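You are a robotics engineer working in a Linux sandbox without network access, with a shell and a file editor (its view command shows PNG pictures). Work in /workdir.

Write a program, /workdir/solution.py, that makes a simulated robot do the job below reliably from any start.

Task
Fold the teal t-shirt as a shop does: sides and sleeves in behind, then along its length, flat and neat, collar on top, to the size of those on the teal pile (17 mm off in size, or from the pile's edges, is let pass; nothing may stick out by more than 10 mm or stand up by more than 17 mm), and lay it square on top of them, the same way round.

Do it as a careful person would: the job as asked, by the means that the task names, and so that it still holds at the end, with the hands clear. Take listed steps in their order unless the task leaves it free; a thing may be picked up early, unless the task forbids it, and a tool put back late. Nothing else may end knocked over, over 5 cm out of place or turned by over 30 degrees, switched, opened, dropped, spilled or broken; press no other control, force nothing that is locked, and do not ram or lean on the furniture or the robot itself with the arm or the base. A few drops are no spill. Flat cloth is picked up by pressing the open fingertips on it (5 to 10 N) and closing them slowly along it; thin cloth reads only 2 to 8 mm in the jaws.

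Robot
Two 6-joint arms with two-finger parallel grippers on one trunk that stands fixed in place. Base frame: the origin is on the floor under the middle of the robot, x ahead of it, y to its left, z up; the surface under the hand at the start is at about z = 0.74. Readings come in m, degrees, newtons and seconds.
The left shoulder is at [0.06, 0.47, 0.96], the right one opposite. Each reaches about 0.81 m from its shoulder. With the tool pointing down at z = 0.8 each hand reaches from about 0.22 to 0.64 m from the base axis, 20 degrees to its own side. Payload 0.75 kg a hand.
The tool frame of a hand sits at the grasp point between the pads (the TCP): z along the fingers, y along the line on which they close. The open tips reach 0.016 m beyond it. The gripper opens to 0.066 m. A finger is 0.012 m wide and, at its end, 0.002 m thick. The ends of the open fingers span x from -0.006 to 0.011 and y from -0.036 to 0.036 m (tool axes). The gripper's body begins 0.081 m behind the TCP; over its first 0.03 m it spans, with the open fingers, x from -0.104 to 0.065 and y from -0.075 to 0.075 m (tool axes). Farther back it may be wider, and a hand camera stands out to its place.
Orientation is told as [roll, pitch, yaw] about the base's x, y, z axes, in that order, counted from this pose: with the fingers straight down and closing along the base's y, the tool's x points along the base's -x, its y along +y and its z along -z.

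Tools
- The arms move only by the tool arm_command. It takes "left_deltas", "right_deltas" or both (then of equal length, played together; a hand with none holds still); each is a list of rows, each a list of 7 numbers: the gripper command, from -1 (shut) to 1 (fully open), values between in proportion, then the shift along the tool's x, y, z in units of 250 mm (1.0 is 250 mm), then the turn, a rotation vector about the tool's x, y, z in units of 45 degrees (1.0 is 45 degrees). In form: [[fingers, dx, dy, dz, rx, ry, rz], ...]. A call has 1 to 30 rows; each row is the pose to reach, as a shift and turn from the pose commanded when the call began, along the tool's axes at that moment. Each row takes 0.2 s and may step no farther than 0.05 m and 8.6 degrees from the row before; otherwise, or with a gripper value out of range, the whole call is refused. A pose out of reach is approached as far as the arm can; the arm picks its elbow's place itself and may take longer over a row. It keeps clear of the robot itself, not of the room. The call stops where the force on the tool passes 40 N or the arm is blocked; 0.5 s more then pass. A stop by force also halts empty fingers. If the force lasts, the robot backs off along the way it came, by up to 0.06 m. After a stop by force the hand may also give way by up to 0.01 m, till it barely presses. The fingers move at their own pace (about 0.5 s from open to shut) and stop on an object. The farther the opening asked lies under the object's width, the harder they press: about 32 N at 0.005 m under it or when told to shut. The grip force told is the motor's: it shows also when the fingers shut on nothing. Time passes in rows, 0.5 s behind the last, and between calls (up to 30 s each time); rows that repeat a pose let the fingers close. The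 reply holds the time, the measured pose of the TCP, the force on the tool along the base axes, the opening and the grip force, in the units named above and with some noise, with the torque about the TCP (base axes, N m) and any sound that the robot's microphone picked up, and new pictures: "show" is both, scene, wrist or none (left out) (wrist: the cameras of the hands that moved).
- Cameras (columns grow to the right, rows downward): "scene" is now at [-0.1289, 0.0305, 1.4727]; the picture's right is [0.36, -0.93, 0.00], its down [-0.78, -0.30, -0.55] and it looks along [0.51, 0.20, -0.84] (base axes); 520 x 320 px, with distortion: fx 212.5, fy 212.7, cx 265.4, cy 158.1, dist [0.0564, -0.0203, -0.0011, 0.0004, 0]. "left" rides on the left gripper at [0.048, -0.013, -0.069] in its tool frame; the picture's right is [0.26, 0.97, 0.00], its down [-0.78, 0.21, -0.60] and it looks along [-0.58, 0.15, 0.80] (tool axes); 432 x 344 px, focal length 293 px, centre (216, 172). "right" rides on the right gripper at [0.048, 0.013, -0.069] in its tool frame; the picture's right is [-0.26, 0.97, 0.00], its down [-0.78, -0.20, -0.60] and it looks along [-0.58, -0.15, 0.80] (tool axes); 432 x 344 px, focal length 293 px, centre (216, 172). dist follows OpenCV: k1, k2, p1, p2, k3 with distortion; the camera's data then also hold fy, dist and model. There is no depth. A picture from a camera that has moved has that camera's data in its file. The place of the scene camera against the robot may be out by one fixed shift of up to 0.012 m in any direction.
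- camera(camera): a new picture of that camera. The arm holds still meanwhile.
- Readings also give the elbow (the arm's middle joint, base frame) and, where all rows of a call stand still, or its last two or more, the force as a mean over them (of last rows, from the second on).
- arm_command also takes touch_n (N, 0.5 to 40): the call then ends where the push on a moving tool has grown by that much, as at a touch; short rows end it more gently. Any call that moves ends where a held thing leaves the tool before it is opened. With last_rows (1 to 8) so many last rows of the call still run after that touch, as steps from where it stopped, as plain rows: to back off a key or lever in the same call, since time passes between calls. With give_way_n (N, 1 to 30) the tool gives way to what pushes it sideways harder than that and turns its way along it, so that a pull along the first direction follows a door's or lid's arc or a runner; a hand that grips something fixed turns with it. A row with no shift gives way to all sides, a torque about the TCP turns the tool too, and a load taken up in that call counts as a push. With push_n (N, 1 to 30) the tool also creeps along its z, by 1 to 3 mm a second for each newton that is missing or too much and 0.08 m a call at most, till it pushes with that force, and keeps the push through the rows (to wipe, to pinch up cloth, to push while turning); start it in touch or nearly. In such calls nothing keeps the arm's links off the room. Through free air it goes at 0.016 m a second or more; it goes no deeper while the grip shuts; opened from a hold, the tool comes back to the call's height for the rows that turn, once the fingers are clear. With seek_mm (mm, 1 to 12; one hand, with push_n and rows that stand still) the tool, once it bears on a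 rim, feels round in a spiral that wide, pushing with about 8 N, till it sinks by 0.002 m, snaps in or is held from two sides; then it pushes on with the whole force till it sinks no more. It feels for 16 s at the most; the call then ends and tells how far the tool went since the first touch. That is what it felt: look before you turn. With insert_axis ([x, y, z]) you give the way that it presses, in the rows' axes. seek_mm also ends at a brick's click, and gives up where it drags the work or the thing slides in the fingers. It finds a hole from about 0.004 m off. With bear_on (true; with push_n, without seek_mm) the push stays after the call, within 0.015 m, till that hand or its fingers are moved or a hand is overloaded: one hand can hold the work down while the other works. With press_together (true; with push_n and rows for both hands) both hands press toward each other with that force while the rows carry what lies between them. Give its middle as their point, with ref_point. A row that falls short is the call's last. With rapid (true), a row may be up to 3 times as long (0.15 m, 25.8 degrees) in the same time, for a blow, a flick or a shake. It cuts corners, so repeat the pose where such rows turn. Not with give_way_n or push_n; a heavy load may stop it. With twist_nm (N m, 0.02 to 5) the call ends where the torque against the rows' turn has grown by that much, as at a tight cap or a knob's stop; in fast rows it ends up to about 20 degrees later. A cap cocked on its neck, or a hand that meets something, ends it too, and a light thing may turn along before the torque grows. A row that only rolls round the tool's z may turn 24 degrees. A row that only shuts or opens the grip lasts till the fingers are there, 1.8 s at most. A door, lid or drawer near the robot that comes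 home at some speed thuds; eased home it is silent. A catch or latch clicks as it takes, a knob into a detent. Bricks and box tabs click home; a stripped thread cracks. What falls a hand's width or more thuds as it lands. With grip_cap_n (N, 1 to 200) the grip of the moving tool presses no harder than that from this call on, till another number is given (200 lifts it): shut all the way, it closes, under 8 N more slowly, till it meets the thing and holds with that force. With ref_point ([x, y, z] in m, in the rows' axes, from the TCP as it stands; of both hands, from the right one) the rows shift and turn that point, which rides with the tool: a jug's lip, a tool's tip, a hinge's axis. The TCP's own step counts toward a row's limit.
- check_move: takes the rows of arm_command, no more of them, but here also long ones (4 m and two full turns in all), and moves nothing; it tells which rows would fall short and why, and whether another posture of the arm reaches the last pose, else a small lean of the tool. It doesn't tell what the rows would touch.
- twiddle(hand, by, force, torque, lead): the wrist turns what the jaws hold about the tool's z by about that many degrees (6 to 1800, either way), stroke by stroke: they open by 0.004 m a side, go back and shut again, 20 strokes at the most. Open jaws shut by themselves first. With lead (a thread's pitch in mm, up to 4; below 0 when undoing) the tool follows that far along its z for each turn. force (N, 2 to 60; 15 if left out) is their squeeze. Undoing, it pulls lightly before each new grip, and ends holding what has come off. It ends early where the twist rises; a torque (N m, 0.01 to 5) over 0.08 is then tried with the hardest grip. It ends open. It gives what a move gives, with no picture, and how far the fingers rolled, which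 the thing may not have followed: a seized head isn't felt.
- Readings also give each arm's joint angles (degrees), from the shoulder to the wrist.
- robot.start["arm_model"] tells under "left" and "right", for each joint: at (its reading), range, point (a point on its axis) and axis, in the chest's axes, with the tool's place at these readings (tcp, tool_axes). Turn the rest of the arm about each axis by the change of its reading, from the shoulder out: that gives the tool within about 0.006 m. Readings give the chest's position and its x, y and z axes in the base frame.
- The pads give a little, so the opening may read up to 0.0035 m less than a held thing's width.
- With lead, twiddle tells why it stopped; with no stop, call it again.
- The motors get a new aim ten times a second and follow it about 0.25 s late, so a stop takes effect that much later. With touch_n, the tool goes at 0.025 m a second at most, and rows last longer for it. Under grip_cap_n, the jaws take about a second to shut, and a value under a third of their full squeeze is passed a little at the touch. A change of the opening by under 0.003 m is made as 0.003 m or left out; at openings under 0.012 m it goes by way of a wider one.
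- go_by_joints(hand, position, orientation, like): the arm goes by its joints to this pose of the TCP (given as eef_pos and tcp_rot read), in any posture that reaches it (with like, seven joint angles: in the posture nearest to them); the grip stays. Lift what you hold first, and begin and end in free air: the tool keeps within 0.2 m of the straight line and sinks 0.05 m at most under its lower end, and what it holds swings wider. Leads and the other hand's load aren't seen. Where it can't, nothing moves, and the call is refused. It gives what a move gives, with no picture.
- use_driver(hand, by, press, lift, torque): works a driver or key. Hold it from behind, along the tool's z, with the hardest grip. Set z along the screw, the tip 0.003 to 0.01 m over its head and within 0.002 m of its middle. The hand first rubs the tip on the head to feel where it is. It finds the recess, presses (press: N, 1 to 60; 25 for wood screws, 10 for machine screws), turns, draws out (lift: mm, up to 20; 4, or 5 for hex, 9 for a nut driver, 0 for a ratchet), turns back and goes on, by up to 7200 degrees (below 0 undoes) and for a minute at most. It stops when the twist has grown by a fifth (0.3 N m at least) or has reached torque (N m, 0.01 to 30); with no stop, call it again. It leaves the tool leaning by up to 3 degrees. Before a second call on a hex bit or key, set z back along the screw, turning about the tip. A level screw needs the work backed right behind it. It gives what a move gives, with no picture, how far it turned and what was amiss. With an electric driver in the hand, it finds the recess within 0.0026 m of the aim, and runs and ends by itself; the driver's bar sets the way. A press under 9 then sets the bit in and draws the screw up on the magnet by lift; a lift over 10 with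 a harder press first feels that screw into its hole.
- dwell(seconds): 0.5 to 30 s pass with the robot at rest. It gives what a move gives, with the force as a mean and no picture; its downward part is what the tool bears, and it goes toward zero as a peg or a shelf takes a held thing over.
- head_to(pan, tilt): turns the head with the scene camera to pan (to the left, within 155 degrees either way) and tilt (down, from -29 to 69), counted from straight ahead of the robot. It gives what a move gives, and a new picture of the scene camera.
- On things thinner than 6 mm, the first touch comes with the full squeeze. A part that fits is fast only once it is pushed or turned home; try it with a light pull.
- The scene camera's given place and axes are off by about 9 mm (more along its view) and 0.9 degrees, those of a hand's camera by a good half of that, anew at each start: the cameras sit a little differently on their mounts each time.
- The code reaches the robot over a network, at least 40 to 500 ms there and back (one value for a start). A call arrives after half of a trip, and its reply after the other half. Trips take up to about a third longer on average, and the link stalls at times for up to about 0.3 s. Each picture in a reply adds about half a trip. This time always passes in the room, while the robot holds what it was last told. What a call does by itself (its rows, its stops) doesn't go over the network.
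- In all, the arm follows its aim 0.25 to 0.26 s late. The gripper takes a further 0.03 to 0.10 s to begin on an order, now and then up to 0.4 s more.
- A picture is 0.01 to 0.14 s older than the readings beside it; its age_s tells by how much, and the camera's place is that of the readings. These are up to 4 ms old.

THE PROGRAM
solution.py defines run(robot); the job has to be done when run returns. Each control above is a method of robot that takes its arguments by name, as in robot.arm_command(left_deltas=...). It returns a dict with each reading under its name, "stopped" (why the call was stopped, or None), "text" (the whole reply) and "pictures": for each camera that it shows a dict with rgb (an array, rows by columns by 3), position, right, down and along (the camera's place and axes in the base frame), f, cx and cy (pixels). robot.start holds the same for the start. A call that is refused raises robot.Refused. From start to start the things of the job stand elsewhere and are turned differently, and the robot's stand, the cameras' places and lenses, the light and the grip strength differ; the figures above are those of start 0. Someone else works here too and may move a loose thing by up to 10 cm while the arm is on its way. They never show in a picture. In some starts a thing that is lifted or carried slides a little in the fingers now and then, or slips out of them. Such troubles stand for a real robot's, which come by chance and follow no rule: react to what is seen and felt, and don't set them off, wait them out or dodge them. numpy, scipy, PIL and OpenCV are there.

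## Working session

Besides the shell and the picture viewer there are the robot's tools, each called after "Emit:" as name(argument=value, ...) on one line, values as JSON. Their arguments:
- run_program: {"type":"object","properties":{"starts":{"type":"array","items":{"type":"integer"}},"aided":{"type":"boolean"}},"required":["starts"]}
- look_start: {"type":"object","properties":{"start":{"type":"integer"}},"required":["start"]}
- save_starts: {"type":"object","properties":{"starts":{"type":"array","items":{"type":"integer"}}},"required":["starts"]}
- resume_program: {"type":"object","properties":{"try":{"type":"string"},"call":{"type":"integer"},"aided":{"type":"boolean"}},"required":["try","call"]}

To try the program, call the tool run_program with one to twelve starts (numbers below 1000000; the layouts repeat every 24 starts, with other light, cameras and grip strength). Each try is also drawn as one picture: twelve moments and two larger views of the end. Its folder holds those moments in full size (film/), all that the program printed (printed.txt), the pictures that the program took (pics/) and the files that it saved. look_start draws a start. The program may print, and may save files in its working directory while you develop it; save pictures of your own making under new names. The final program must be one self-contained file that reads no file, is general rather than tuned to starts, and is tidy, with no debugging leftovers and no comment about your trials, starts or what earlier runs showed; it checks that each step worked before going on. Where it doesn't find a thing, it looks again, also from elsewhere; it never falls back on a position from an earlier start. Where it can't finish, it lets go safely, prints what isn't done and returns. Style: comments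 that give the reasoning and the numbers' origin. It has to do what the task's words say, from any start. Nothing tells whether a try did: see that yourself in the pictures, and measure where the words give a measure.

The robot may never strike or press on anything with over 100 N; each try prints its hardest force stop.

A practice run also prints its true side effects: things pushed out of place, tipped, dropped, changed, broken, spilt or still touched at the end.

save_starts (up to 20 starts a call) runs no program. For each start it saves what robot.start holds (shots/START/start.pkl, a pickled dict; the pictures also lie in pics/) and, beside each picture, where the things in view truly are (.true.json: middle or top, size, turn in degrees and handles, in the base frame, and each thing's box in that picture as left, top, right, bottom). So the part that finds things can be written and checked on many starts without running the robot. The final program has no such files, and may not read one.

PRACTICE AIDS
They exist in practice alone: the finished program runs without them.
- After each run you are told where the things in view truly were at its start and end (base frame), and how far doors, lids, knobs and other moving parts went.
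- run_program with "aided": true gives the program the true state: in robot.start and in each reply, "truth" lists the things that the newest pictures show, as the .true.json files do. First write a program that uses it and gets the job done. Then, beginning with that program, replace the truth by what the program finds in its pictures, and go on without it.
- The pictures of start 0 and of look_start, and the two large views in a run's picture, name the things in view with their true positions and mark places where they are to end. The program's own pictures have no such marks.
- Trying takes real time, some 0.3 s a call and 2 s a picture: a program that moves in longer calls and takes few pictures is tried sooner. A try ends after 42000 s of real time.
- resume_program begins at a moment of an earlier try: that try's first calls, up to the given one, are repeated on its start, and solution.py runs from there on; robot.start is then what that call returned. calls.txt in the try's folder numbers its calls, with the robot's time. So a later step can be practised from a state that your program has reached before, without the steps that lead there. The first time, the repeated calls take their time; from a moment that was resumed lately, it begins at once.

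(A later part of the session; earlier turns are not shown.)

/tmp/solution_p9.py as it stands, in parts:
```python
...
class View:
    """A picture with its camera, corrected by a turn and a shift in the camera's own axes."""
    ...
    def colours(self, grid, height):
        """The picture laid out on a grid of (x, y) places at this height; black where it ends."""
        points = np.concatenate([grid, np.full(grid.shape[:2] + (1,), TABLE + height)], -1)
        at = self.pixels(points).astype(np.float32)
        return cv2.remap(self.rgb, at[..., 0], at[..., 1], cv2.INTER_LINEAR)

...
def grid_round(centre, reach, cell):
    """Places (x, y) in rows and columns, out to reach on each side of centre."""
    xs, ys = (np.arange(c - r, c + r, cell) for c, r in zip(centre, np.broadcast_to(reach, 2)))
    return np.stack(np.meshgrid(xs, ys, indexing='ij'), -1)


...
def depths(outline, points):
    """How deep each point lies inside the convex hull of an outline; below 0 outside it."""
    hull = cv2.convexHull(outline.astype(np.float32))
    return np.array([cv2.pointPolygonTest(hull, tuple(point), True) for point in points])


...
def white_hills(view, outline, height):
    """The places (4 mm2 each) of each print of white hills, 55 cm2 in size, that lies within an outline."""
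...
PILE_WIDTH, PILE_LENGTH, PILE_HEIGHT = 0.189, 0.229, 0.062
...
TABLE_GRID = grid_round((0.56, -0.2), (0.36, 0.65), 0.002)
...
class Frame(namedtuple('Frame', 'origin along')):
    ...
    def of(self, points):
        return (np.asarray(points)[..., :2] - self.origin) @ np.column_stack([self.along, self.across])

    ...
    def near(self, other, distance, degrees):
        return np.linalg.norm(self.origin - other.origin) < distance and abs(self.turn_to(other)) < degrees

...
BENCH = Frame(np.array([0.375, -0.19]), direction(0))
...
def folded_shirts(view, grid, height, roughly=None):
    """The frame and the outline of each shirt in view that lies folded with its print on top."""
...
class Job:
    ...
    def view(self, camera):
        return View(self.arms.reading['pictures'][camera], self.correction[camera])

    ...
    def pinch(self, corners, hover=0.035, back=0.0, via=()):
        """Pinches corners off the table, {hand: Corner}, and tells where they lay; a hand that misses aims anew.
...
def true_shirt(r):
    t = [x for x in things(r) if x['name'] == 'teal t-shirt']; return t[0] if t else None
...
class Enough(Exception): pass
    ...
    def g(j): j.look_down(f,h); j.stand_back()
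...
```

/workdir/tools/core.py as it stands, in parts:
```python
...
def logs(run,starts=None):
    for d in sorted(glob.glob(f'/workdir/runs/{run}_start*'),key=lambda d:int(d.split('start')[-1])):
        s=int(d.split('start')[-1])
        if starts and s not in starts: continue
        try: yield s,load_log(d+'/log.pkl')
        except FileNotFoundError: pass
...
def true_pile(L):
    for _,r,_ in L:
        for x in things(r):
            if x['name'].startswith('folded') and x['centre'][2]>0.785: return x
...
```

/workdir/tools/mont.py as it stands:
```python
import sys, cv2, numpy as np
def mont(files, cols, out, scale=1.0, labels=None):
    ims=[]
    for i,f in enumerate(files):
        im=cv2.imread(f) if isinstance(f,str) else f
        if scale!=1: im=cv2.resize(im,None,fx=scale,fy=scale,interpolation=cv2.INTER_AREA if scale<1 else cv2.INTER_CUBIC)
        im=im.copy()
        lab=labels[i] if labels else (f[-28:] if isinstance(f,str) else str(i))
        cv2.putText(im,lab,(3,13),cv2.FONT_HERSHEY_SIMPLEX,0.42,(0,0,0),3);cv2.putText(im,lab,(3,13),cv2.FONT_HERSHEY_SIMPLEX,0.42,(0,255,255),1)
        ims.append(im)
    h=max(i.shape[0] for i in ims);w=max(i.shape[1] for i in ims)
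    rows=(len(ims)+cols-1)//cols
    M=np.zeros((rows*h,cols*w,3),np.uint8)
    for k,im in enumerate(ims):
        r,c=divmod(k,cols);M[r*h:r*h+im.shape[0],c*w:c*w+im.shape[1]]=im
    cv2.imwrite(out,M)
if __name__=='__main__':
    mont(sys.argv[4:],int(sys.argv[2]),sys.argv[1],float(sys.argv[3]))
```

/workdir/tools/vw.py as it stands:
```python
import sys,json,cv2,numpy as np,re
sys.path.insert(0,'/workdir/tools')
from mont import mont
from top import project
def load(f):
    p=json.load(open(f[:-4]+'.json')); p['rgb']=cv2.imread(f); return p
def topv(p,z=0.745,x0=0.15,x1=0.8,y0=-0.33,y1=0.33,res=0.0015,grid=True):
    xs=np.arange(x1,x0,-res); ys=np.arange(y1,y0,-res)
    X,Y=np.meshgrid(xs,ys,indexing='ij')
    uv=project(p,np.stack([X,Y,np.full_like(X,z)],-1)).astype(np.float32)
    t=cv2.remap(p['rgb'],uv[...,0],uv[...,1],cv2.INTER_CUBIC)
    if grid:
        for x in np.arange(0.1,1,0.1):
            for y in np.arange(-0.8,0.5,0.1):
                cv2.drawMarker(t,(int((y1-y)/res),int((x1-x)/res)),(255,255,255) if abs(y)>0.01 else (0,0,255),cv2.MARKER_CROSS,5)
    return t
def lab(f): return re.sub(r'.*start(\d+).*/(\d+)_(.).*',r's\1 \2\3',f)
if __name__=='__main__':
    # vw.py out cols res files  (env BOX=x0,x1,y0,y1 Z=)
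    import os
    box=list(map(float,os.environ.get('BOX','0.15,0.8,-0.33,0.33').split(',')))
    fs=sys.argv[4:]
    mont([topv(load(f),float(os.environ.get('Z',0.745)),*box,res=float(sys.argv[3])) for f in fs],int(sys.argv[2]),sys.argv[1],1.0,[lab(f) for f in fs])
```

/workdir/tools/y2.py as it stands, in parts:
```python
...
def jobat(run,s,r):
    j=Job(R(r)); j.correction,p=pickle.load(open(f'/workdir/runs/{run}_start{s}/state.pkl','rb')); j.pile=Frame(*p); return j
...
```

```bash
cd /workdir && grep -c true_up runs/08[89]_*/log.txt runs/09[59]_*/log.txt | grep -v ':0'; grep -n "turn_onto_pile" runs/099_start378/log.txt | head -3; awk '/stage.slide/{f=1} f' runs/099_start378/log.txt | grep -v "shirt \[" | cut -c1-220 | sed -n 1,95p
```

```text
328:[76] lay_on_pile.attempt.turn_onto_pile.pinch both t=199.9 real=1962  
334:[77] lay_on_pile.attempt.turn_onto_pile.pinch both t=200.9 real=1975  
338:[78] lay_on_pile.attempt.turn_onto_pile.pinch both t=201.7 real=2004  
[50] stage.slide.press both t=124.7 real=1633  
     left tip [0.4335, 0.033, 0.7675] [0.7, -17.5, -52.1] err [2, 2, -2] F [0.5, -0.9, 0.4] gap 0.0  
     right tip [0.3306, -0.051, 0.7696] [16.4, 5.4, -51.4] err [2, -2, 0] F [-0.5, 0.0, 0.4] gap 0.0  
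[51] stage.slide.press.glide! both t=129.3 real=1818  
     left tip [0.3446, 0.1504, 0.7487] [-20.3, -4.3, 30.2] err [22, -17, -21] F [4.8, -2.0, 12.7] gap 0.0  
     right tip [0.3949, 0.0306, 0.7525] [7.8, -15.0, 27.8] err [-2, -2, -18] F [-2.0, -3.2, 2.9] gap 0.0  
[52] stage.slide.press.stand_back both t=132.9 real=1874  
     left tip [0.2998, 0.4463, 1.1113] [0.4, -21.2, -20.3] err [0, -4, -9] F [-0.6, -0.5, -1.1] gap 0.0659  
     right tip [0.2999, -0.4516, 1.1092] [1.2, -24.6, 19.5] err [0, -2, -11] F [0.0, -0.3, -1.0] gap 0.0659  
  > rectangle -> F(0.378,0.084,-22.4) 0.2359 0.1851
[53] g.look_down right t=136.8 real=1877  
     right tip [0.3627, 0.1095, 1.0563] [10.7, 34.8, -86.8] err [0, -1, -6] F [-1.2, -3.3, -0.6] gap 0.0659  
[54] g.look_down right t=137.6 real=1878  
     right tip [0.3656, 0.1131, 1.0488] [11.3, 35.6, -86.8] err [3, 1, -19] F [2.1, 5.4, 2.2] gap 0.0659  
[55] g.stand_back both t=141.2 real=1881  
     left tip [0.3001, 0.4466, 1.1138] [0.5, -21.6, -20.5] err [0, -3, -6] F [0.8, -0.1, -0.2] gap 0.0659  
     right tip [0.3012, -0.4491, 1.1158] [0.7, -25.5, 19.4] err [1, 1, -4] F [1.2, -0.6, 1.3] gap 0.0659  
  > folded -> F(0.423,-0.534,0.3)
[56] fetch_pile.drag_pile.slide.press right t=143.4 real=1883  
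     right tip [0.4276, -0.5287, 0.8125] [1.0, -0.5, 0.8] err [4, 5, -1] F [0.6, 0.2, 0.0] gap 0.0  
[57] fetch_pile.drag_pile.slide.press.glide! right t=147.0 real=1891  
     right tip [0.4214, -0.4609, 0.7963] [0.5, -1.2, -0.3] err [9, -6, -18] F [3.1, -5.1, 10.4] gap 0.0  
[58] fetch_pile.drag_pile.slide.press.stand_back right t=149.4 real=1896  
     right tip [0.2961, -0.4427, 1.1104] [1.2, -23.4, 19.8] err [-4, 7, -10] F [0.5, 0.7, -1.1] gap 0.0659  
  > folded -> F(0.415,-0.466,0.6)
[59] fetch_pile.drag_pile.slide.press right t=151.7 real=1898  
     right tip [0.41, -0.4577, 0.8117] [0.7, 0.7, 1.4] err [-5, 9, -2] F [0.2, -0.7, 0.2] gap 0.0  
[60] fetch_pile.drag_pile.slide.press.glide! right t=155.2 real=1906  
     right tip [0.4018, -0.3868, 0.796] [0.4, 0.1, 0.6] err [-2, 0, -18] F [-0.2, -3.7, 11.4] gap 0.0  
[61] fetch_pile.drag_pile.slide.press.stand_back right t=157.7 real=1910  
     right tip [0.2984, -0.4415, 1.1089] [0.7, -23.2, 20.3] err [-2, 8, -11] F [-0.5, 0.3, -0.7] gap 0.0658  
  > folded -> F(0.402,-0.394,0.9)
[62] fetch_pile.drag_pile.slide.press right t=159.9 real=1912  
     right tip [0.3984, -0.3868, 0.815] [0.2, 0.5, 1.3] err [-4, 8, 1] F [-0.2, 0.0, 0.3] gap 0.0  
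[63] fetch_pile.drag_pile.slide.press.glide! right t=163.5 real=1920  
     right tip [0.3895, -0.3167, 0.7962] [-0.3, 0.1, 1.0] err [-2, -2, -18] F [-1.1, -4.8, 11.1] gap 0.0  
[64] fetch_pile.drag_pile.slide.press.stand_back right t=165.9 real=1924  
     right tip [0.2988, -0.4418, 1.1073] [0.8, -23.5, 20.1] err [-1, 8, -13] F [-0.4, 0.3, -1.5] gap 0.0658  
  > folded -> F(0.389,-0.322,1.5)
[65] fetch_pile.drag_pile.slide.press right t=168.1 real=1926  
     right tip [0.3853, -0.3139, 0.8133] [0.3, 0.5, 2.0] err [-4, 8, -1] F [0.9, 0.7, 1.0] gap 0.0  
[66] fetch_pile.drag_pile.slide.press.glide! right t=171.7 real=1933  
     right tip [0.3799, -0.2435, 0.7963] [-0.1, 0.2, 1.2] err [-1, -1, -18] F [-0.4, -7.0, 10.9] gap 0.0  
[67] fetch_pile.drag_pile.slide.press.stand_back right t=174.3 real=1937  
     right tip [0.3007, -0.4428, 1.1093] [0.8, -23.7, 20.4] err [1, 7, -11] F [-0.1, 0.5, -1.0] gap 0.0659  
  > folded -> F(0.380,-0.250,2.3)
[68] fetch_pile.drag_pile.slide.press right t=176.7 real=1939  
     right tip [0.3774, -0.2409, 0.8135] [0.4, 0.0, 3.3] err [-3, 9, 0] F [1.0, 0.0, 0.4] gap 0.0  
[69] fetch_pile.drag_pile.slide.press.glide! right t=180.3 real=1946  
     right tip [0.3756, -0.1807, 0.7967] [-0.2, 0.1, 2.5] err [1, -1, -17] F [-1.5, -6.2, 10.3] gap 0.0  
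[70] fetch_pile.drag_pile.slide.press.stand_back right t=183.1 real=1950  
     right tip [0.2932, -0.4446, 1.1063] [1.1, -23.9, 19.9] err [-7, 5, -14] F [-0.3, 0.6, -1.2] gap 0.0658  
  > folded -> F(0.376,-0.191,2.2)
SLABS fetched [(0.374, -0.186, 1.0), (0.38, -0.193, 2.0)]
[71] lay_on_pile.from_above.look_down right t=188.0 real=1953  
     right tip [0.376, -0.1986, 1.0949] [5.5, 34.9, -170.1] err [-7, 3, -10] F [-0.5, -2.0, -0.7] gap 0.0658  
[72] lay_on_pile.from_above.look_down right t=188.9 real=1954  
     right tip [0.3794, -0.1856, 1.0944] [10.4, 34.5, -160.0] err [-7, 4, -10] F [-0.2, -1.8, -1.4] gap 0.0658  
[73] lay_on_pile.from_above.look_down right t=189.7 real=1955  
     right tip [0.3836, -0.1864, 1.1036] [10.6, 34.7, -159.2] err [-10, 8, -9] F [-1.8, -1.5, -1.1] gap 0.0658  
[74] lay_on_pile.from_above.stand_back right t=194.5 real=1957  
     right tip [0.302, -0.4311, 1.1133] [-3.9, -24.0, 29.9] err [-2, 7, -6] F [1.0, 0.8, 1.3] gap 0.0658  
[75] lay_on_pile.from_above.stand_back right t=195.3 real=1958  
     right tip [0.2985, -0.4435, 1.114] [0.5, -24.8, 21.0] err [-1, 7, -6] F [0.5, 0.1, 1.2] gap 0.0658  
  > folded -> F(0.376,-0.191,2.2)
  > rectangle -> F(0.378,0.084,-22.4) 0.2359 0.185
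[76] lay_on_pile.attempt.turn_onto_pile.pinch both t=199.9 real=1962  
     left tip [0.48, 0.1175, 0.8] [6.7, 26.6, 70.5] err [-11, 7, -22] F [1.0, 0.3, 0.8] gap 0.0659  
     right tip [0.4325, -0.0078, 0.8186] [-3.6, 11.9, -112.7] err [-7, 6, -3] F [0.2, -0.5, 0.4] gap 0.0658  
  > corner_close_up left [0.5135, 0.1258] -> [0.4993 0.1091]
  > corner_close_up right [0.445, -0.0406] -> [ 0.4301 -0.032 ]
[77] lay_on_pile.attempt.turn_onto_pile.pinch both t=200.9 real=1975  
     left tip [0.4703, 0.103, 0.7578] [7.9, 26.5, 70.6] err [-18, 13, -26] F [-3.4, 1.6, 1.2] gap 0.0561  
     right tip [0.4245, -0.0054, 0.7635] [-3.3, 11.7, -112.7] err [-7, 7, -4] F [0.0, -0.2, 0.8] gap 0.0561  
[78] lay_on_pile.attempt.turn_onto_pile.pinch both t=201.7 real=2004  
     left tip [0.4771, 0.0984, 0.7482] [7.6, 26.6, 70.4] err [-18, 13, -26] F [-3.2, 2.7, 0.5] gap 0.0561  
     right tip [0.4245, -0.0048, 0.7521] [-3.2, 12.0, -112.8] err [-6, 8, -2] F [0.9, 1.2, 0.4] gap 0.0561  
[79] lay_on_pile.attempt.turn_onto_pile.pinch.close_on! both t=204.4 real=2143 stopped in row 7 (left hand): the held thing left the tool; the commanded pose is now the measured one 
     left tip [0.4775, 0.088, 0.7435] [6.6, 27.6, 70.7] err [-17, 3, -31] F [0.8, -1.3, 4.9] gap 0.0098  
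     right tip [0.4219, 0.0022, 0.7492] [-3.4, 12.7, -112.6] err [-9, 14, -5] F [-0.3, -1.6, 3.5] gap 0.0113  
[80] lay_on_pile.attempt.turn_onto_pile.pinch.close_on! both t=207.8 real=2323  
     left tip [0.479, 0.0839, 0.7433] [5.8, 28.0, 70.7] err [1, -4, 0] F [-2.5, 3.1, 6.9] gap 0.0069  
     right tip [0.4251, 0.0062, 0.7486] [-3.2, 13.7, -112.7] err [3, 4, -1] F [-2.9, -3.8, 7.6] gap 0.0076  
REP h0 [-155   21    1] h1 [-159  -23   -2] c0 [-97  51  -1] c1 [-81 -56   5] neck [-170  -23   -4] tilt -5 span 95 head -34.8
[81] lay_on_pile.attempt.turn_onto_pile.carry both t=209.1 real=2385  
     left tip [0.4719, 0.0884, 0.7745] [3.0, 27.8, 56.8] err [-7, 5, -26] F [0.3, 0.7, -1.6] gap 0.0067  
     right tip [0.4226, -0.0005, 0.7748] [-0.5, 9.6, -123.7] err [-3, -7, -25] F [0.9, 1.3, -1.3] gap 0.0073  !!j7 174.8
HELD ('l', 6.7, [152, 170, 94, 127, 179]) ('r', 7.3, [177, 167, 147, 84, 178]) span 102
[82] lay_on_pile.attempt.turn_onto_pile.carry both t=210.3 real=2438  ['right hand out of reach, approached as far as the arm can: row 3 (row 3: joint 6 at its end (1 is at the shoulder); short by 0.03 m and 1.0 degrees)
     left tip [0.4725, 0.0852, 0.8933] [-3.0, 28.2, 53.4] err [-8, 0, -147] F [-0.7, -0.2, -2.5] gap 0.0067  
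     right tip [0.4233, -0.0003, 0.8653] [-0.2, 12.3, -123.5] err [-1, -5, -175] F [0.5, -0.9, -0.3] gap 0.0073  !!j7 175.0
MISHAP carry a move was cut short
[83] lay_on_pile.attempt.put_down both t=211.9 real=2479  
     left tip [0.4854, 0.0775, 0.7835] [3.3, 28.3, 68.7] err [6, -6, 20] F [-1.2, 0.6, 1.2] gap 0.0066  
     right tip [0.4295, 0.0133, 0.7879] [-2.7, 15.5, -112.9] err [4, 7, 19] F [-2.0, -2.1, 0.2] gap 0.0073  
```

```bash
cd /workdir && for r in 099_start374 095_start305 095_start289; do echo == $r; grep -A2 "pinch_open_side.pinch.*!" runs/$r/log.txt | grep -E "^\[|left" | cut -c1-170; done; python3 tools/pics.py /tmp/a.png 6 0.6 099 'l:pinch_open_side.pinch' 374
```

```text
== 099_start374
[24] fold_first_side.attempt.pinch_open_side.pinch.close_on! both t=61.5 real=665  
     left tip [0.3066, -0.1132, 0.739] [6.5, -13.9, -70.2] err [6, -2, -22] F [-4.7, 6.5, 6.7] gap 0.0  
[29] fold_first_side.attempt.pinch_open_side.pinch.close_on! left t=71.3 real=865  
     left tip [0.318, -0.1218, 0.7388] [10.4, -17.3, -72.0] err [6, -9, -16] F [-1.2, 1.7, 5.6] gap 0.0  
[34] fold_first_side.attempt.pinch_open_side.pinch.close_on! left t=80.0 real=1072  
     left tip [0.331, -0.124, 0.7425] [3.7, -20.4, -69.7] err [9, -4, -14] F [-1.2, 5.5, 8.9] gap 0.0021  
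[185] fold_first_side.attempt.pinch_open_side.pinch.close_on! both t=504.5 real=5409  ['right hand out of reach, approached as far as the arm can: row 7 (row 7: joint 2 a
     left tip [0.3127, -0.117, 0.7399] [6.8, -17.6, -69.9] err [-1, 0, -22] F [-5.0, 8.5, 7.1] gap 0.006  
[190] fold_first_side.attempt.pinch_open_side.pinch.close_on! left t=513.4 real=5476  
     left tip [0.3134, -0.1231, 0.7379] [10.5, -17.5, -70.6] err [8, -4, -16] F [-4.3, 9.4, 8.3] gap 0.0  
[195] fold_first_side.attempt.pinch_open_side.pinch.close_on! left t=522.3 real=5544  
     left tip [0.3204, -0.1239, 0.7397] [3.9, -18.0, -68.5] err [5, -5, -14] F [-2.6, 5.6, 8.4] gap 0.0  
[200] fold_first_side.attempt.pinch_open_side.pinch.close_on! left t=530.5 real=5596  
     left tip [0.3291, -0.1198, 0.7373] [13.4, -19.3, -72.6] err [2, -5, -20] F [-4.2, 8.2, 6.2] gap 0.0  
[206] fold_first_side.attempt.pinch_open_side.pinch.close_on! both t=548.3 real=5663  
     left tip [0.335, -0.1323, 0.7396] [6.4, -23.3, -69.1] err [9, -11, -17] F [-0.6, 1.7, 4.6] gap 0.0  
[211] fold_first_side.attempt.pinch_open_side.pinch.close_on! left t=557.0 real=5705  
     left tip [0.34, -0.13, 0.7378] [10.2, -23.0, -71.2] err [6, -4, -24] F [-4.4, 8.5, 5.7] gap 0.0  
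[216] fold_first_side.attempt.pinch_open_side.pinch.close_on! left t=571.4 real=5796  
     left tip [0.3482, -0.133, 0.7422] [4.0, -25.2, -68.5] err [9, -10, -10] F [-0.9, 3.2, 7.7] gap 0.0021  
== 095_start305
[20] fold_first_side.attempt.pinch_open_side.pinch! both t=56.2 real=521  
     left tip [0.3133, -0.1215, 0.7384] [6.8, -16.9, -68.8] err [6, -5, -19] F [-1.0, 4.9, 7.3] gap 0.0065  
[25] fold_first_side.attempt.pinch_open_side.pinch! left t=66.2 real=667  
     left tip [0.3138, -0.1537, 0.7382] [10.2, -24.8, -71.9] err [6, -18, -36] F [-1.6, 4.9, 6.9] gap 0.0  
[30] fold_first_side.attempt.pinch_open_side.pinch! left t=73.8 real=791  
     left tip [0.3184, -0.1419, 0.7406] [4.3, -22.8, -69.1] err [3, -5, -36] F [-2.3, 4.1, 2.1] gap 0.0  
[35] fold_first_side.attempt.pinch_open_side.pinch! left t=81.3 real=908  
     left tip [0.3256, -0.1458, 0.7405] [13.5, -25.2, -73.1] err [11, -10, -26] F [-2.1, 3.6, 1.6] gap 0.0  
[41] fold_first_side.attempt.pinch_open_side.pinch! both t=102.4 real=1127  ['right hand out of reach, approached as far as the arm can: row 9 (row 9: joint 2 at its end 
     left tip [0.3237, -0.1473, 0.7398] [7.1, -25.6, -70.5] err [13, -9, -8] F [-0.3, 3.1, 7.6] gap 0.0065  
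[46] fold_first_side.attempt.pinch_open_side.pinch! left t=111.3 real=1321  
     left tip [0.3287, -0.1642, 0.7411] [10.9, -31.0, -74.0] err [0, -13, -35] F [-1.6, 3.4, 2.6] gap 0.0  
[51] fold_first_side.attempt.pinch_open_side.pinch! left t=119.2 real=1488  
     left tip [0.336, -0.1647, 0.7418] [4.0, -31.6, -69.9] err [8, -13, -25] F [-2.5, 3.9, 2.0] gap 0.0  
[56] fold_first_side.attempt.pinch_open_side.pinch! left t=126.6 real=1645  
     left tip [0.3352, -0.1599, 0.7418] [14.3, -30.7, -75.1] err [12, -10, -24] F [-1.3, 3.7, 1.4] gap 0.0  
[71] fold_first_side.attempt.pinch_open_side.pinch! both t=173.3 real=2170  
     left tip [0.314, -0.1358, 0.7384] [7.3, -20.8, -69.6] err [6, -6, -15] F [-2.2, 4.1, 6.8] gap 0.0022  
== 095_start289
[20] fold_first_side.attempt.pinch_open_side.pinch! both t=55.3 real=509  
     left tip [0.3146, -0.1257, 0.7391] [6.6, -18.2, -70.9] err [5, -5, -20] F [-0.7, 2.0, 7.3] gap 0.0  
[25] fold_first_side.attempt.pinch_open_side.pinch! left t=63.0 real=632  
     left tip [0.3162, -0.1343, 0.7394] [9.6, -20.8, -72.5] err [3, -4, -35] F [-1.8, 4.6, 1.0] gap 0.0  
[30] fold_first_side.attempt.pinch_open_side.pinch! left t=71.8 real=787  
     left tip [0.3304, -0.1431, 0.739] [4.0, -23.4, -70.6] err [8, -19, -25] F [-3.2, 5.8, 8.1] gap 0.0  
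[35] fold_first_side.attempt.pinch_open_side.pinch! left t=81.0 real=940  
     left tip [0.3436, -0.1407, 0.7397] [13.2, -24.0, -74.9] err [11, -14, -35] F [-2.3, 5.6, 7.7] gap 0.0  
[41] fold_first_side.attempt.pinch_open_side.pinch! both t=101.8 real=1135  
     left tip [0.3467, -0.1673, 0.7388] [6.5, -33.5, -71.1] err [14, -16, -28] F [-0.3, 2.0, 6.8] gap 0.0024  
```

View /tmp/a.png

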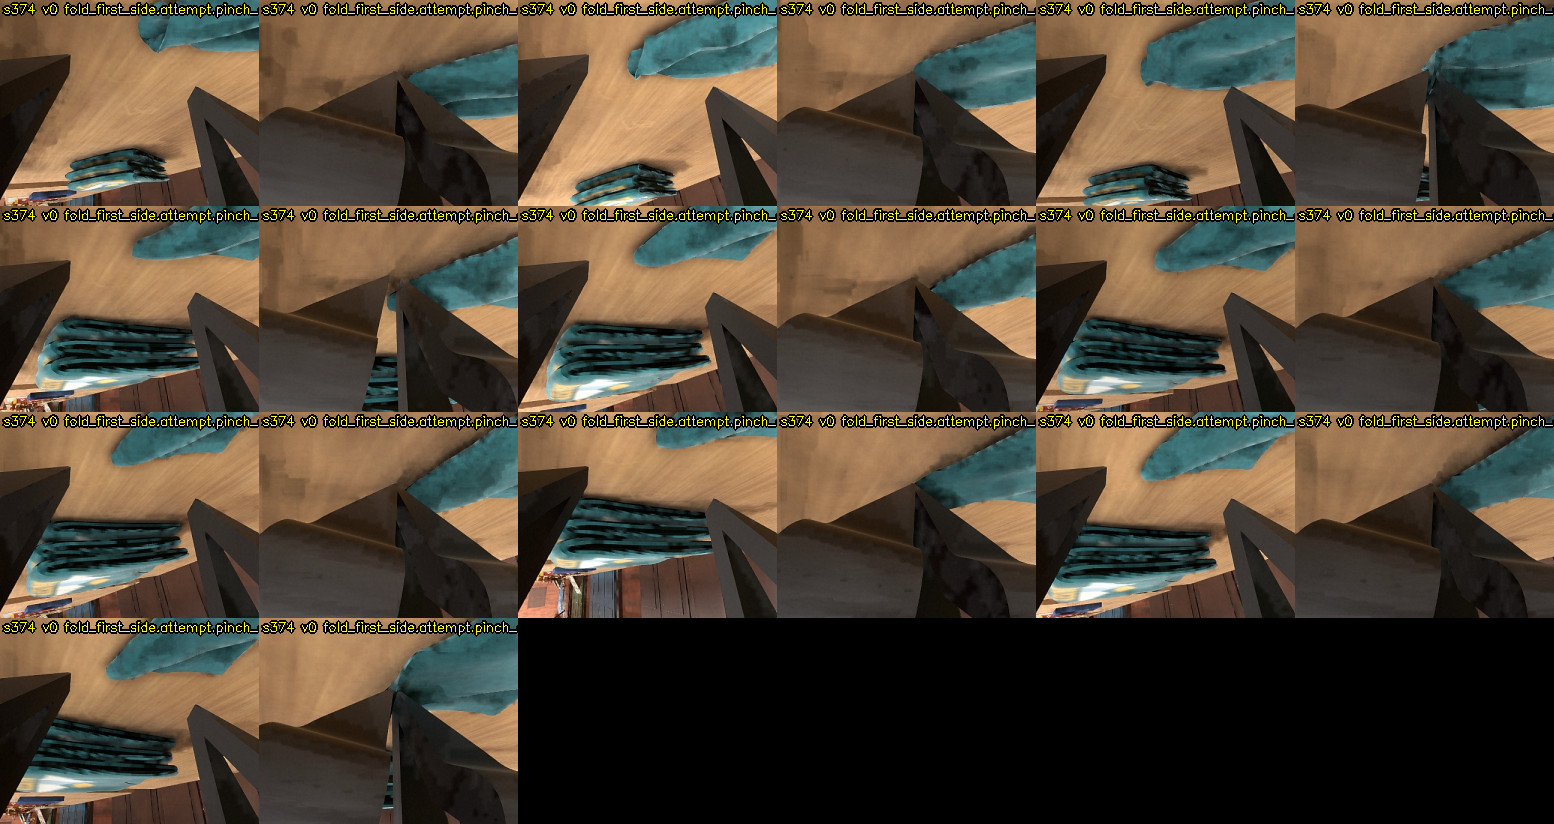

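```bash
cd /workdir && cat > tools/f3.py <<'E'
import re,glob,sys
for run in sys.argv[1].split(','):
  for d in sorted(glob.glob(f'runs/{run}_start*')):
    try: T=open(d+'/log.txt').read().split('\n')
    except: continue
    out=[]
    for i,l in enumerate(T):
        if re.search(sys.argv[2]+r'\.pinch(\.close_on)?!',l):
            for k in (1,2):
                m=re.match(r'\s+'+sys.argv[3]+r' tip .*?\] \[(.*?),.*F \[.*?,.*?,(.*?)\] gap ([\d.]+)',T[i+k])
                if m: out.append(('| ' if 'both' in l else '')+f'{float(m[1]):.0f}deg F{float(m[2]):.0f}:{1000*float(m[3]):.1f}')
    if out: print(d[5:],'  '.join(out))
E
python3 tools/f3.py 06?,07?,08?,09? pinch_open_side left
```

```text
064_start120 | -0deg F7:1.3
064_start121 | 0deg F7:0.0  4deg F0:0.0  -3deg F0:0.0  6deg F9:2.2
064_start123 | 0deg F6:0.4  3deg F6:33.6  -3deg F4:0.0  6deg F4:34.0  | 0deg F7:2.3
064_start125 | 0deg F6:2.2
064_start128 | 0deg F5:1.4  | -0deg F8:1.5
064_start131 | 0deg F6:2.3
064_start134 | -0deg F6:0.0  4deg F8:0.0  -2deg F7:1.8
064_start135 | -0deg F7:3.1
064_start136 | -0deg F6:2.9
064_start137 | 0deg F7:0.0  3deg F1:0.0  -3deg F1:0.0  6deg F8:2.2
064_start138 | 0deg F5:1.6
064_start139 | -0deg F7:2.0
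065_start144 | 6deg F7:2.2
065_start145 | 6deg F6:0.0  8deg F0:34.0  3deg F2:0.0  9deg F2:33.8  | 6deg F7:1.9
065_start146 | 6deg F9:3.1
065_start147 | 5deg F7:0.0  9deg F4:33.9  4deg F0:33.9  11deg F4:33.9  | 6deg F6:0.0  9deg F7:0.0  4deg F9:1.7
065_start148 | 6deg F8:2.6
065_start149 | 6deg F7:2.5
065_start150 | 6deg F7:0.0  9deg F9:0.0  4deg F8:2.4
065_start151 | 6deg F5:1.9
065_start152 | 6deg F8:6.4  9deg F3:34.0  2deg F8:0.0  13deg F-1:33.8  | 6deg F9:3.0
065_start153 | 6deg F6:2.6
065_start154 | 7deg F7:3.2
065_start155 | 6deg F8:0.0  9deg F0:34.1  3deg F9:2.9
069_start156 | 6deg F6:2.4
069_start157 | 6deg F7:2.9
069_start158 | 6deg F7:0.0  9deg F2:0.0  3deg F8:1.8
069_start159 | 5deg F5:1.7
069_start160 | 6deg F7:3.4
069_start161 | 6deg F6:1.3
069_start162 | 6deg F7:3.4
069_start163 | 6deg F7:2.9
069_start168 | 6deg F8:2.8
069_start170 | 6deg F5:0.7  9deg F8:0.0  3deg F7:2.5
069_start171 | 6deg F8:2.3
073_start172 | 6deg F7:0.0  8deg F9:0.0  5deg F8:1.8
073_start173 | 6deg F7:3.2
073_start174 | 6deg F7:3.1
073_start175 | 6deg F6:1.6
073_start176 | 6deg F9:2.5
073_start177 | 6deg F9:2.2
073_start178 | 6deg F8:2.8
073_start179 | 6deg F6:2.3
073_start180 | 6deg F7:3.1
073_start181 | 6deg F7:6.5  9deg F1:33.6  3deg F9:1.9
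073_start182 | 6deg F7:2.2
073_start183 | 6deg F8:3.2
084_start184 | 6deg F8:3.2
084_start185 | 6deg F8:2.2
084_start186 | 6deg F6:2.0
084_start187 | 6deg F8:3.0
084_start192 | 6deg F7:3.0
084_start193 | 6deg F8:1.7
084_start194 | 7deg F8:2.6
084_start195 | 5deg F7:2.0
084_start196 | 6deg F7:0.0  8deg F8:0.0  4deg F9:2.6
084_start197 | 6deg F7:3.0
084_start198 | 6deg F9:2.4
084_start199 | 6deg F8:3.5
086_start200 | 7deg F8:6.4  10deg F7:2.6
086_start201 | 6deg F8:2.9
086_start202 | 6deg F6:1.8
086_start203 | 6deg F7:2.7
086_start204 | 6deg F8:2.5
086_start205 | 7deg F6:2.8
086_start206 | 6deg F7:0.0  10deg F2:0.0  4deg F8:2.0
086_start207 | 7deg F7:3.4
086_start208 | 6deg F8:2.9
086_start209 | 6deg F6:3.4
086_start210 | 7deg F7:3.0
086_start211 | 6deg F6:2.4
087_start216 | 7deg F6:3.1
087_start217 | 6deg F7:1.8
087_start218 | 6deg F6:1.6
087_start219 | 6deg F8:1.9
087_start224 | 6deg F7:2.1
087_start225 | 7deg F7:3.1
087_start227 | 7deg F8:2.7
087_start228 | 7deg F7:2.7
087_start230 | 6deg F7:2.5
087_start231 | 7deg F8:2.7
087_start234 | 6deg F6:3.1
087_start235 | 6deg F7:3.0
088_start242 | 6deg F5:2.6
088_start243 | 6deg F7:2.9
088_start245 | 6deg F8:2.9
088_start248 | 6deg F10:2.1
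088_start249 | 6deg F6:2.7
088_start251 | 7deg F6:2.4
088_start252 | 6deg F6:2.9
088_start253 | 6deg F8:2.4
088_start254 | 7deg F7:1.7
088_start255 | 6deg F7:3.2
088_start256 | 7deg F10:2.9
088_start257 | 6deg F7:0.0  10deg F1:0.0  4deg F9:0.0  13deg F3:1.3
089_start264 | 6deg F7:4.2
089_start265 | 7deg F6:2.1
089_start268 | 7deg F8:2.5
089_start270 | 6deg F7:3.2
089_start271 | 6deg F8:2.9
089_start276 | 7deg F7:2.8
089_start278 | 6deg F6:0.0  10deg F2:0.0  4deg F8:1.5
089_start279 | 6deg F8:2.9
089_start280 | 7deg F8:3.2
089_start281 | 6deg F6:1.8
089_start282 | 7deg F7:1.9
089_start283 | 7deg F8:2.7
095_start288 | 6deg F8:2.7
095_start289 | 7deg F7:0.0  10deg F1:0.0  4deg F8:0.0  13deg F8:0.0  | 6deg F7:2.4
095_start290 | 6deg F8:2.6
095_start291 | 6deg F7:2.8
095_start292 | 7deg F8:2.6
095_start293 | 6deg F6:2.9
095_start295 | 7deg F8:2.2
095_start297 | 6deg F8:2.3
095_start299 | 7deg F6:2.2
095_start303 | 7deg F7:5.9  11deg F7:2.2
095_start305 | 7deg F7:6.5  10deg F7:0.0  4deg F2:0.0  14deg F2:0.0  | 7deg F8:6.5  11deg F3:0.0  4deg F2:0.0  14deg F1:0.0  | 7deg F7:2.2
095_start307 | 7deg F7:3.5
096_start313 | 6deg F8:2.0
096_start314 | 7deg F6:1.9
096_start315 | 6deg F6:6.6  10deg F7:6.3  4deg F8:3.6
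096_start316 | 6deg F7:2.5
096_start317 | 7deg F7:3.0
096_start320 | 7deg F7:1.6
096_start322 | 6deg F5:2.7
096_start328 | 7deg F7:2.7
096_start329 | 6deg F6:1.6
096_start331 | 6deg F7:2.6
099_start372 | 6deg F8:2.8  | 8deg F7:0.6  11deg F9:5.2  4deg F8:2.4
099_start373 | 7deg F7:2.8  | 7deg F5:2.3
099_start374 | 6deg F7:0.0  10deg F6:0.0  4deg F9:2.1  | 7deg F7:6.0  10deg F8:0.0  4deg F8:0.0  13deg F6:0.0  | 6deg F5:0.0  10deg F6:0.0  4deg F8:2.1
099_start375 | 7deg F8:5.6  10deg F8:2.7
099_start376 | 6deg F8:2.4
099_start377 | 7deg F5:0.0  10deg F8:3.8
099_start378 | 6deg F6:2.5  | 8deg F7:2.7
099_start379 | 6deg F7:3.2
099_start384 | 6deg F7:3.6
099_start385 | 7deg F7:2.3
099_start386 | 6deg F7:1.9
099_start388 | 6deg F7:2.6  | 7deg F6:2.3
```

```bash
cd /workdir && for k in "pinch_open_side right" "pinch_far_side left" "pinch_far_side right" "fold_length left" "fold_length right" "pinch_outermost left" "pinch_outermost right" "pinch_sleeves left" "pinch_sleeves right"; do echo "== $k"; python3 tools/f3.py 08?,09? $k | awk '{n=gsub(/\|/,"|"); m=gsub(/deg/,"deg"); N+=m; if (($0 ~ /:0\.[0-7]/)) print} END{print "total",N}'; done | cut -c1-260
```

```text
== pinch_open_side right
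total 103
== pinch_far_side left
088_start252 | -4deg F8:0.0  -8deg F1:0.0  0deg F3:0.0  -9deg F0:33.9  | -3deg F8:0.0  -7deg F6:0.0  -1deg F4:0.0  -10deg F1:33.9
099_start378 | -4deg F8:2.4  | -4deg F7:4.9  -9deg F8:2.7  | -4deg F8:0.0  -7deg F8:6.0  -0deg F8:2.8  | -3deg F6:2.4
total 87
== pinch_far_side right
096_start320 | -2deg F7:0.0  -7deg F8:0.0  1deg F9:0.0  -14deg F6:0.0  | -3deg F1:0.0  -8deg F8:0.0  2deg F8:3.0
total 82
== fold_length left
086_start206 | 8deg F7:0.0  12deg F7:2.3
087_start218 | 8deg F8:0.0  13deg F8:0.0  4deg F9:2.2
087_start230 | 9deg F7:0.0  12deg F9:0.0  5deg F9:3.7
089_start271 | 9deg F7:0.0  12deg F5:0.0  5deg F8:2.2
089_start278 | 8deg F7:0.0  12deg F7:0.0  4deg F8:1.9
096_start328 | 9deg F8:0.0  12deg F7:1.7
099_start374 | 9deg F6:0.0  12deg F8:0.0  5deg F8:3.0  | 9deg F5:0.0  12deg F7:1.8
total 103
== fold_length right
total 90
== pinch_outermost left
098_start369 -0deg F5:0.0  -3deg F7:2.0  0deg F7:1.5
total 62
== pinch_outermost right
total 39
== pinch_sleeves left
097_start350 | -0deg F10:0.0  0deg F10:3.1
total 36
== pinch_sleeves right
total 35
```

```bash
cd /workdir && cat > tools/f4.py <<'E'
exec(open('tools/y2.py').read().split("if __name__")[0])
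mm=lambda v:np.round(1000*np.asarray(v)).astype(int)
for run in sys.argv[1].split(','):
  for s,L in logs(run):
    corr=pickle.load(open(f'/workdir/runs/{run}_start{s}/state.pkl','rb'))[0]
    downs=[i for i,(t,r,_) in enumerate(L) if 'from_above' in t and 'right' in (r.get('pictures') or {})]
    for i in downs:
        after=any('.pat' in L[k][0] for k in range(i-8,i))
        h=PILE_HEIGHT+0.013*after; V=View(L[i][1]['pictures']['right'],corr['right'])
        F=[x for x in folded_shirts(V,grid_round(BENCH.origin,0.2,0.001),h) if x[0].near(BENCH,0.1,25)]
        if not F: print(s,i,'none'); continue
        f,o=F[0]; H=white_hills(V,o,h)[0]; q=f.of(o)
        if not after: g,bare=f,o
        ex=''
        if after:
            for m in (0,-0.002,-0.004):
                out=np.vstack([f.origin,o[depths(bare,o)<m]]); p=g.of(out)
                ex+=f' | {mm(np.max(np.abs(p)-np.array([PILE_LENGTH,PILE_WIDTH])/2))} {mm(np.max(np.ptp(p,axis=0)-[PILE_LENGTH,PILE_WIDTH]))} {mm(np.abs(f.of(out)[:,1]).max()-PILE_WIDTH/2)}'
        print(run,s,i,'after' if after else 'bare ','f',round(V.picture['f']),'eye',mm(V.eye),'hills',len(H),mm(np.ptp(f.of(H),axis=0)),'outline',mm(q.min(0)),mm(q.max(0)),mm(np.ptp(q,axis=0)),ex)
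E
python3 tools/f4.py 099
```

```text
099 372 73 bare  f 293 eye [ 377 -183 1202] hills 1511 [ 72 148] outline [-112  -91] [106  88] [218 179] 
099 372 105 after f 293 eye [ 374 -185 1201] hills 1545 [ 76 158] outline [-123  -88] [106 111] [229 199]  | 12 10 17 | 12 5 17 | 12 5 17
099 372 227 bare  f 293 eye [ 371 -195 1203] hills 1500 [ 72 150] outline [-112  -91] [105  88] [218 179] 
099 372 258 after f 293 eye [ 372 -198 1202] hills 1527 [ 74 154] outline [-133  -83] [ 96 111] [229 194]  | 6 6 16 | 6 6 16 | 6 6 16
099 373 73 bare  f 293 eye [ 388 -184 1202] hills 1724 [ 78 158] outline [-114  -95] [111  90] [224 184] 
099 373 104 after f 293 eye [ 389 -184 1202] hills 1734 [ 80 164] outline [-123  -99] [111  98] [234 197]  | 17 5 4 | 17 5 4 | 17 5 4
099 373 258 bare  f 293 eye [ 381 -200 1201] hills 1734 [ 76 159] outline [-114  -94] [112  90] [226 184] 
099 373 289 after f 293 eye [ 383 -203 1202] hills 1677 [ 80 158] outline [-131  -99] [107  90] [238 188]  | 10 11 4 | 10 11 4 | 10 11 4
099 374 97 bare  f 293 eye [ 379 -178 1202] hills 1509 [ 71 151] outline [-111  -91] [105  87] [216 178] 
099 374 128 after f 293 eye [ 378 -178 1202] hills 1453 [ 74 152] outline [-134  -93] [103 104] [237 197]  | 15 11 10 | 15 11 10 | 15 11 10
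099 374 278 bare  f 293 eye [ 371 -187 1202] hills 1498 [ 73 151] outline [-111  -92] [105  86] [216 178] 
099 374 309 after f 293 eye [ 374 -192 1202] hills 1469 [ 78 140] outline [-147 -126] [105  73] [252 198]  | 16 18 31 | 16 18 31 | 16 18 31
099 375 87 bare  f 293 eye [ 371 -179 1202] hills 1518 [ 72 152] outline [-111  -96] [108  88] [219 185] 
099 375 119 after f 293 eye [ 371 -179 1202] hills 1510 [ 76 160] outline [-119  -89] [110  99] [229 188]  | 10 -1 4 | 10 -5 4 | 10 -6 4
099 376 76 bare  f 293 eye [ 377 -172 1202] hills 1500 [ 73 152] outline [-112  -97] [107  85] [219 182] 
099 376 107 after f 293 eye [ 378 -172 1203] hills 1580 [ 79 160] outline [-127  -97] [106  97] [234 194]  | 5 7 3 | 5 7 2 | 5 7 2
099 377 88 bare  f 293 eye [ 375 -185 1202] hills 1499 [ 71 151] outline [-110  -93] [103  86] [213 179] 
099 377 119 after f 293 eye [ 377 -190 1202] hills 1528 [ 78 154] outline [-125  -97] [101  86] [227 183]  | 5 2 2 | 5 2 2 | 5 2 2
099 378 73 bare  f 293 eye [ 370 -185 1202] hills 1630 [ 74 151] outline [-112  -92] [100  85] [212 177] 
099 378 264 bare  f 293 eye [ 371 -198 1202] hills 1616 [ 75 151] outline [-115  -88] [100  90] [215 178] 
099 379 70 bare  f 293 eye [ 369 -192 1202] hills 1677 [ 76 159] outline [-113  -96] [112  89] [225 185] 
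099 379 101 after f 293 eye [ 370 -197 1202] hills 1689 [ 79 166] outline [-136 -105] [109  88] [245 193]  | 17 18 10 | 17 18 10 | 17 18 10
099 384 93 bare  f 293 eye [ 380 -187 1195] hills 1488 [ 70 147] outline [-108  -87] [98 85] [205 172] 
099 384 124 after f 293 eye [ 381 -192 1194] hills 1459 [ 73 148] outline [-114  -87] [106  84] [220 172]  | 6 -11 -10 | 6 -11 -18 | 6 -37 -18
099 385 73 bare  f 293 eye [ 374 -181 1202] hills 1573 [ 73 152] outline [-110  -92] [106  87] [216 179] 
099 385 104 after f 293 eye [ 378 -183 1203] hills 1555 [ 77 160] outline [-132  -97] [105  95] [237 192]  | 6 7 1 | 6 7 1 | 6 7 1
099 386 79 bare  f 293 eye [ 381 -173 1202] hills 1588 [ 75 151] outline [-111  -94] [102  86] [213 180] 
099 386 111 after f 293 eye [ 381 -174 1203] hills 1547 [ 77 158] outline [-128  -97] [102  98] [231 195]  | 7 6 4 | 7 0 4 | 7 -1 4
099 388 80 bare  f 293 eye [ 370 -193 1202] hills 1541 [ 73 154] outline [-112  -98] [110  87] [223 186] 
099 388 112 after f 293 eye [ 371 -196 1204] hills 1531 [ 77 160] outline [-142 -102] [104  90] [246 193]  | 15 21 8 | 15 21 8 | 15 21 8
099 388 251 bare  f 293 eye [ 371 -196 1203] hills 1544 [ 74 154] outline [-112  -97] [110  87] [222 183] 
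099 388 282 after f 293 eye [ 373 -199 1202] hills 1560 [ 77 162] outline [-136 -101] [104  89] [240 190]  | 12 11 6 | 12 11 6 | 12 11 6
```

```bash
cd /workdir && cat > tools/f5.py <<'E'
exec(open('tools/y2.py').read().split("if __name__")[0])
for s,L in logs('099'):
    p=true_pile(L); T=true_shirt(L[0][1]); pic=L[0][1]['pictures']
    j=jobat('099',s,L[0][1])
    k=[i for i,(t,r,_) in enumerate(L) if 'from_above' in t and 'scene' in (r.get('pictures') or {})][0]
    V=jobat('099',s,L[k][1]).view('scene'); F=[x for x in folded_shirts(V,TABLE_GRID,PILE_HEIGHT-0.003) if x[0].near(BENCH,0.1,25)]
    H=white_hills(V,F[0][1],PILE_HEIGHT-0.003)[0]
    print(s,p['size'],p['centre'],T and T.get('size'),{k:round(v['f'],1) for k,v in pic.items()},pic['right'].get('dist'),'scene hills',len(H),np.round(1000*np.ptp(F[0][0].of(H),axis=0)))
E
python3 tools/f5.py; python3 tools/pics.py /tmp/a.png 4 0.9 099 'r:from_above:0' 373,379,384,377
```

```text
372 [0.189, 0.229, 0.021] [0.481, -0.468, 0.792] None {'scene': 233.2, 'right': 293.0, 'left': 293.0} None scene hills 1439 [ 70. 151.]
373 [0.189, 0.229, 0.021] [0.417, -0.444, 0.792] None {'scene': 216.8, 'right': 293.0, 'left': 293.0} None scene hills 1556 [ 74. 154.]
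374 [0.189, 0.229, 0.021] [0.475, -0.495, 0.792] None {'scene': 203.8, 'right': 293.0, 'left': 293.0} None scene hills 1481 [ 72. 153.]
375 [0.189, 0.229, 0.021] [0.579, -0.627, 0.792] None {'scene': 214.2, 'right': 293.0, 'left': 293.0} None scene hills 1417 [ 70. 150.]
376 [0.189, 0.229, 0.021] [0.46, -0.545, 0.792] None {'scene': 199.2, 'right': 293.0, 'left': 293.0} None scene hills 1427 [ 71. 153.]
377 [0.189, 0.229, 0.021] [0.503, -0.567, 0.792] None {'scene': 209.3, 'right': 293.0, 'left': 293.0} None scene hills 1466 [ 72. 151.]
378 [0.189, 0.229, 0.021] [0.42, -0.523, 0.792] None {'scene': 238.7, 'right': 293.0, 'left': 293.0} None scene hills 1606 [ 74. 154.]
379 [0.189, 0.229, 0.021] [0.428, -0.391, 0.792] None {'scene': 212.2, 'right': 293.0, 'left': 293.0} None scene hills 1465 [ 72. 152.]
384 [0.189, 0.229, 0.021] [0.45, -0.391, 0.792] None {'scene': 242.6, 'right': 293.0, 'left': 293.0} None scene hills 1492 [ 73. 152.]
385 [0.189, 0.229, 0.021] [0.501, -0.489, 0.792] None {'scene': 253.2, 'right': 293.0, 'left': 293.0} None scene hills 1505 [ 72. 153.]
386 [0.189, 0.229, 0.021] [0.357, -0.592, 0.792] None {'scene': 264.0, 'right': 293.0, 'left': 293.0} None scene hills 1474 [ 72. 151.]
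388 [0.189, 0.229, 0.021] [0.541, -0.53, 0.792] None {'scene': 239.7, 'right': 293.0, 'left': 293.0} None scene hills 1496 [ 74. 153.]
```

View /tmp/a.png

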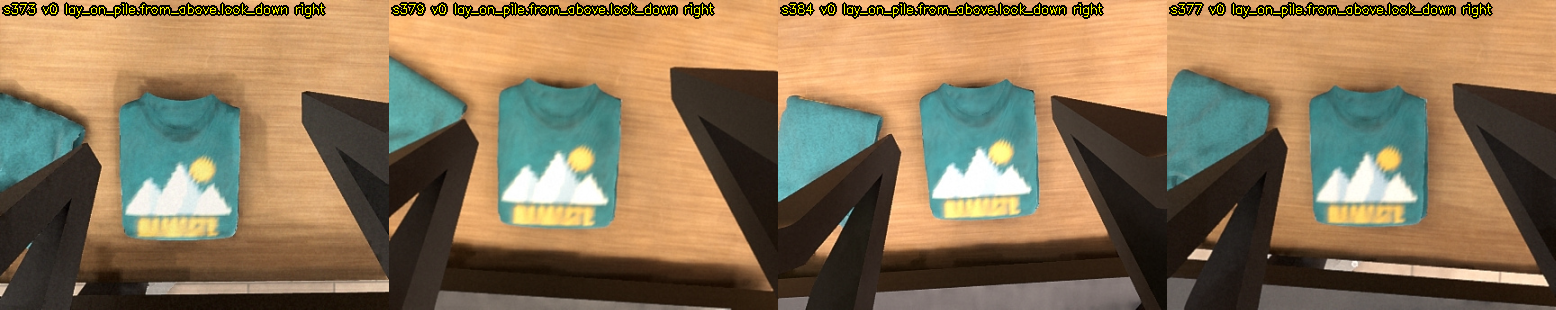

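```bash
cd /workdir && cat > tools/f6.py <<'E'
exec(open('tools/y2.py').read().split("if __name__")[0])
ims=[];labs=[]
for s,L in logs('099',[372,373,374]):
    corr=pickle.load(open(f'/workdir/runs/099_start{s}/state.pkl','rb'))[0]
    downs=[i for i,(t,r,_) in enumerate(L) if 'from_above' in t and 'right' in (r.get('pictures') or {})]
    for i in downs[:4 if s==372 else 2]:
        after=any('.pat' in L[k][0] for k in range(i-8,i))
        h=PILE_HEIGHT+0.013*after; V=View(L[i][1]['pictures']['right'],corr['right'])
        f,o=[x for x in folded_shirts(V,grid_round(BENCH.origin,0.2,0.001),h) if x[0].near(BENCH,0.1,25)][0]
        if not after: g,bare=f,o
        u,v=np.meshgrid(np.arange(0.15,-0.15,-0.0007),np.arange(0.135,-0.135,-0.0007),indexing='ij'); G=g.origin+u[...,None]*g.along+v[...,None]*g.across
        im=np.ascontiguousarray(np.clip(V.colours(G,h)*1.2,0,255).astype(np.uint8)[...,::-1])
        for P,c in ((bare[::4],(0,255,255)),(o[depths(bare,o)<-0.002][::3],(0,0,255))):
            for a,b in g.of(P): cv2.circle(im,(round((0.135-b)/0.0007),round((0.15-a)/0.0007)),0,c,1)
        ims.append(im); labs.append(f'{s}.{i}')
mont(ims,4,'/tmp/a.png',1.0,labs)
E
python3 tools/f6.py
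```

```text
(no output)
```

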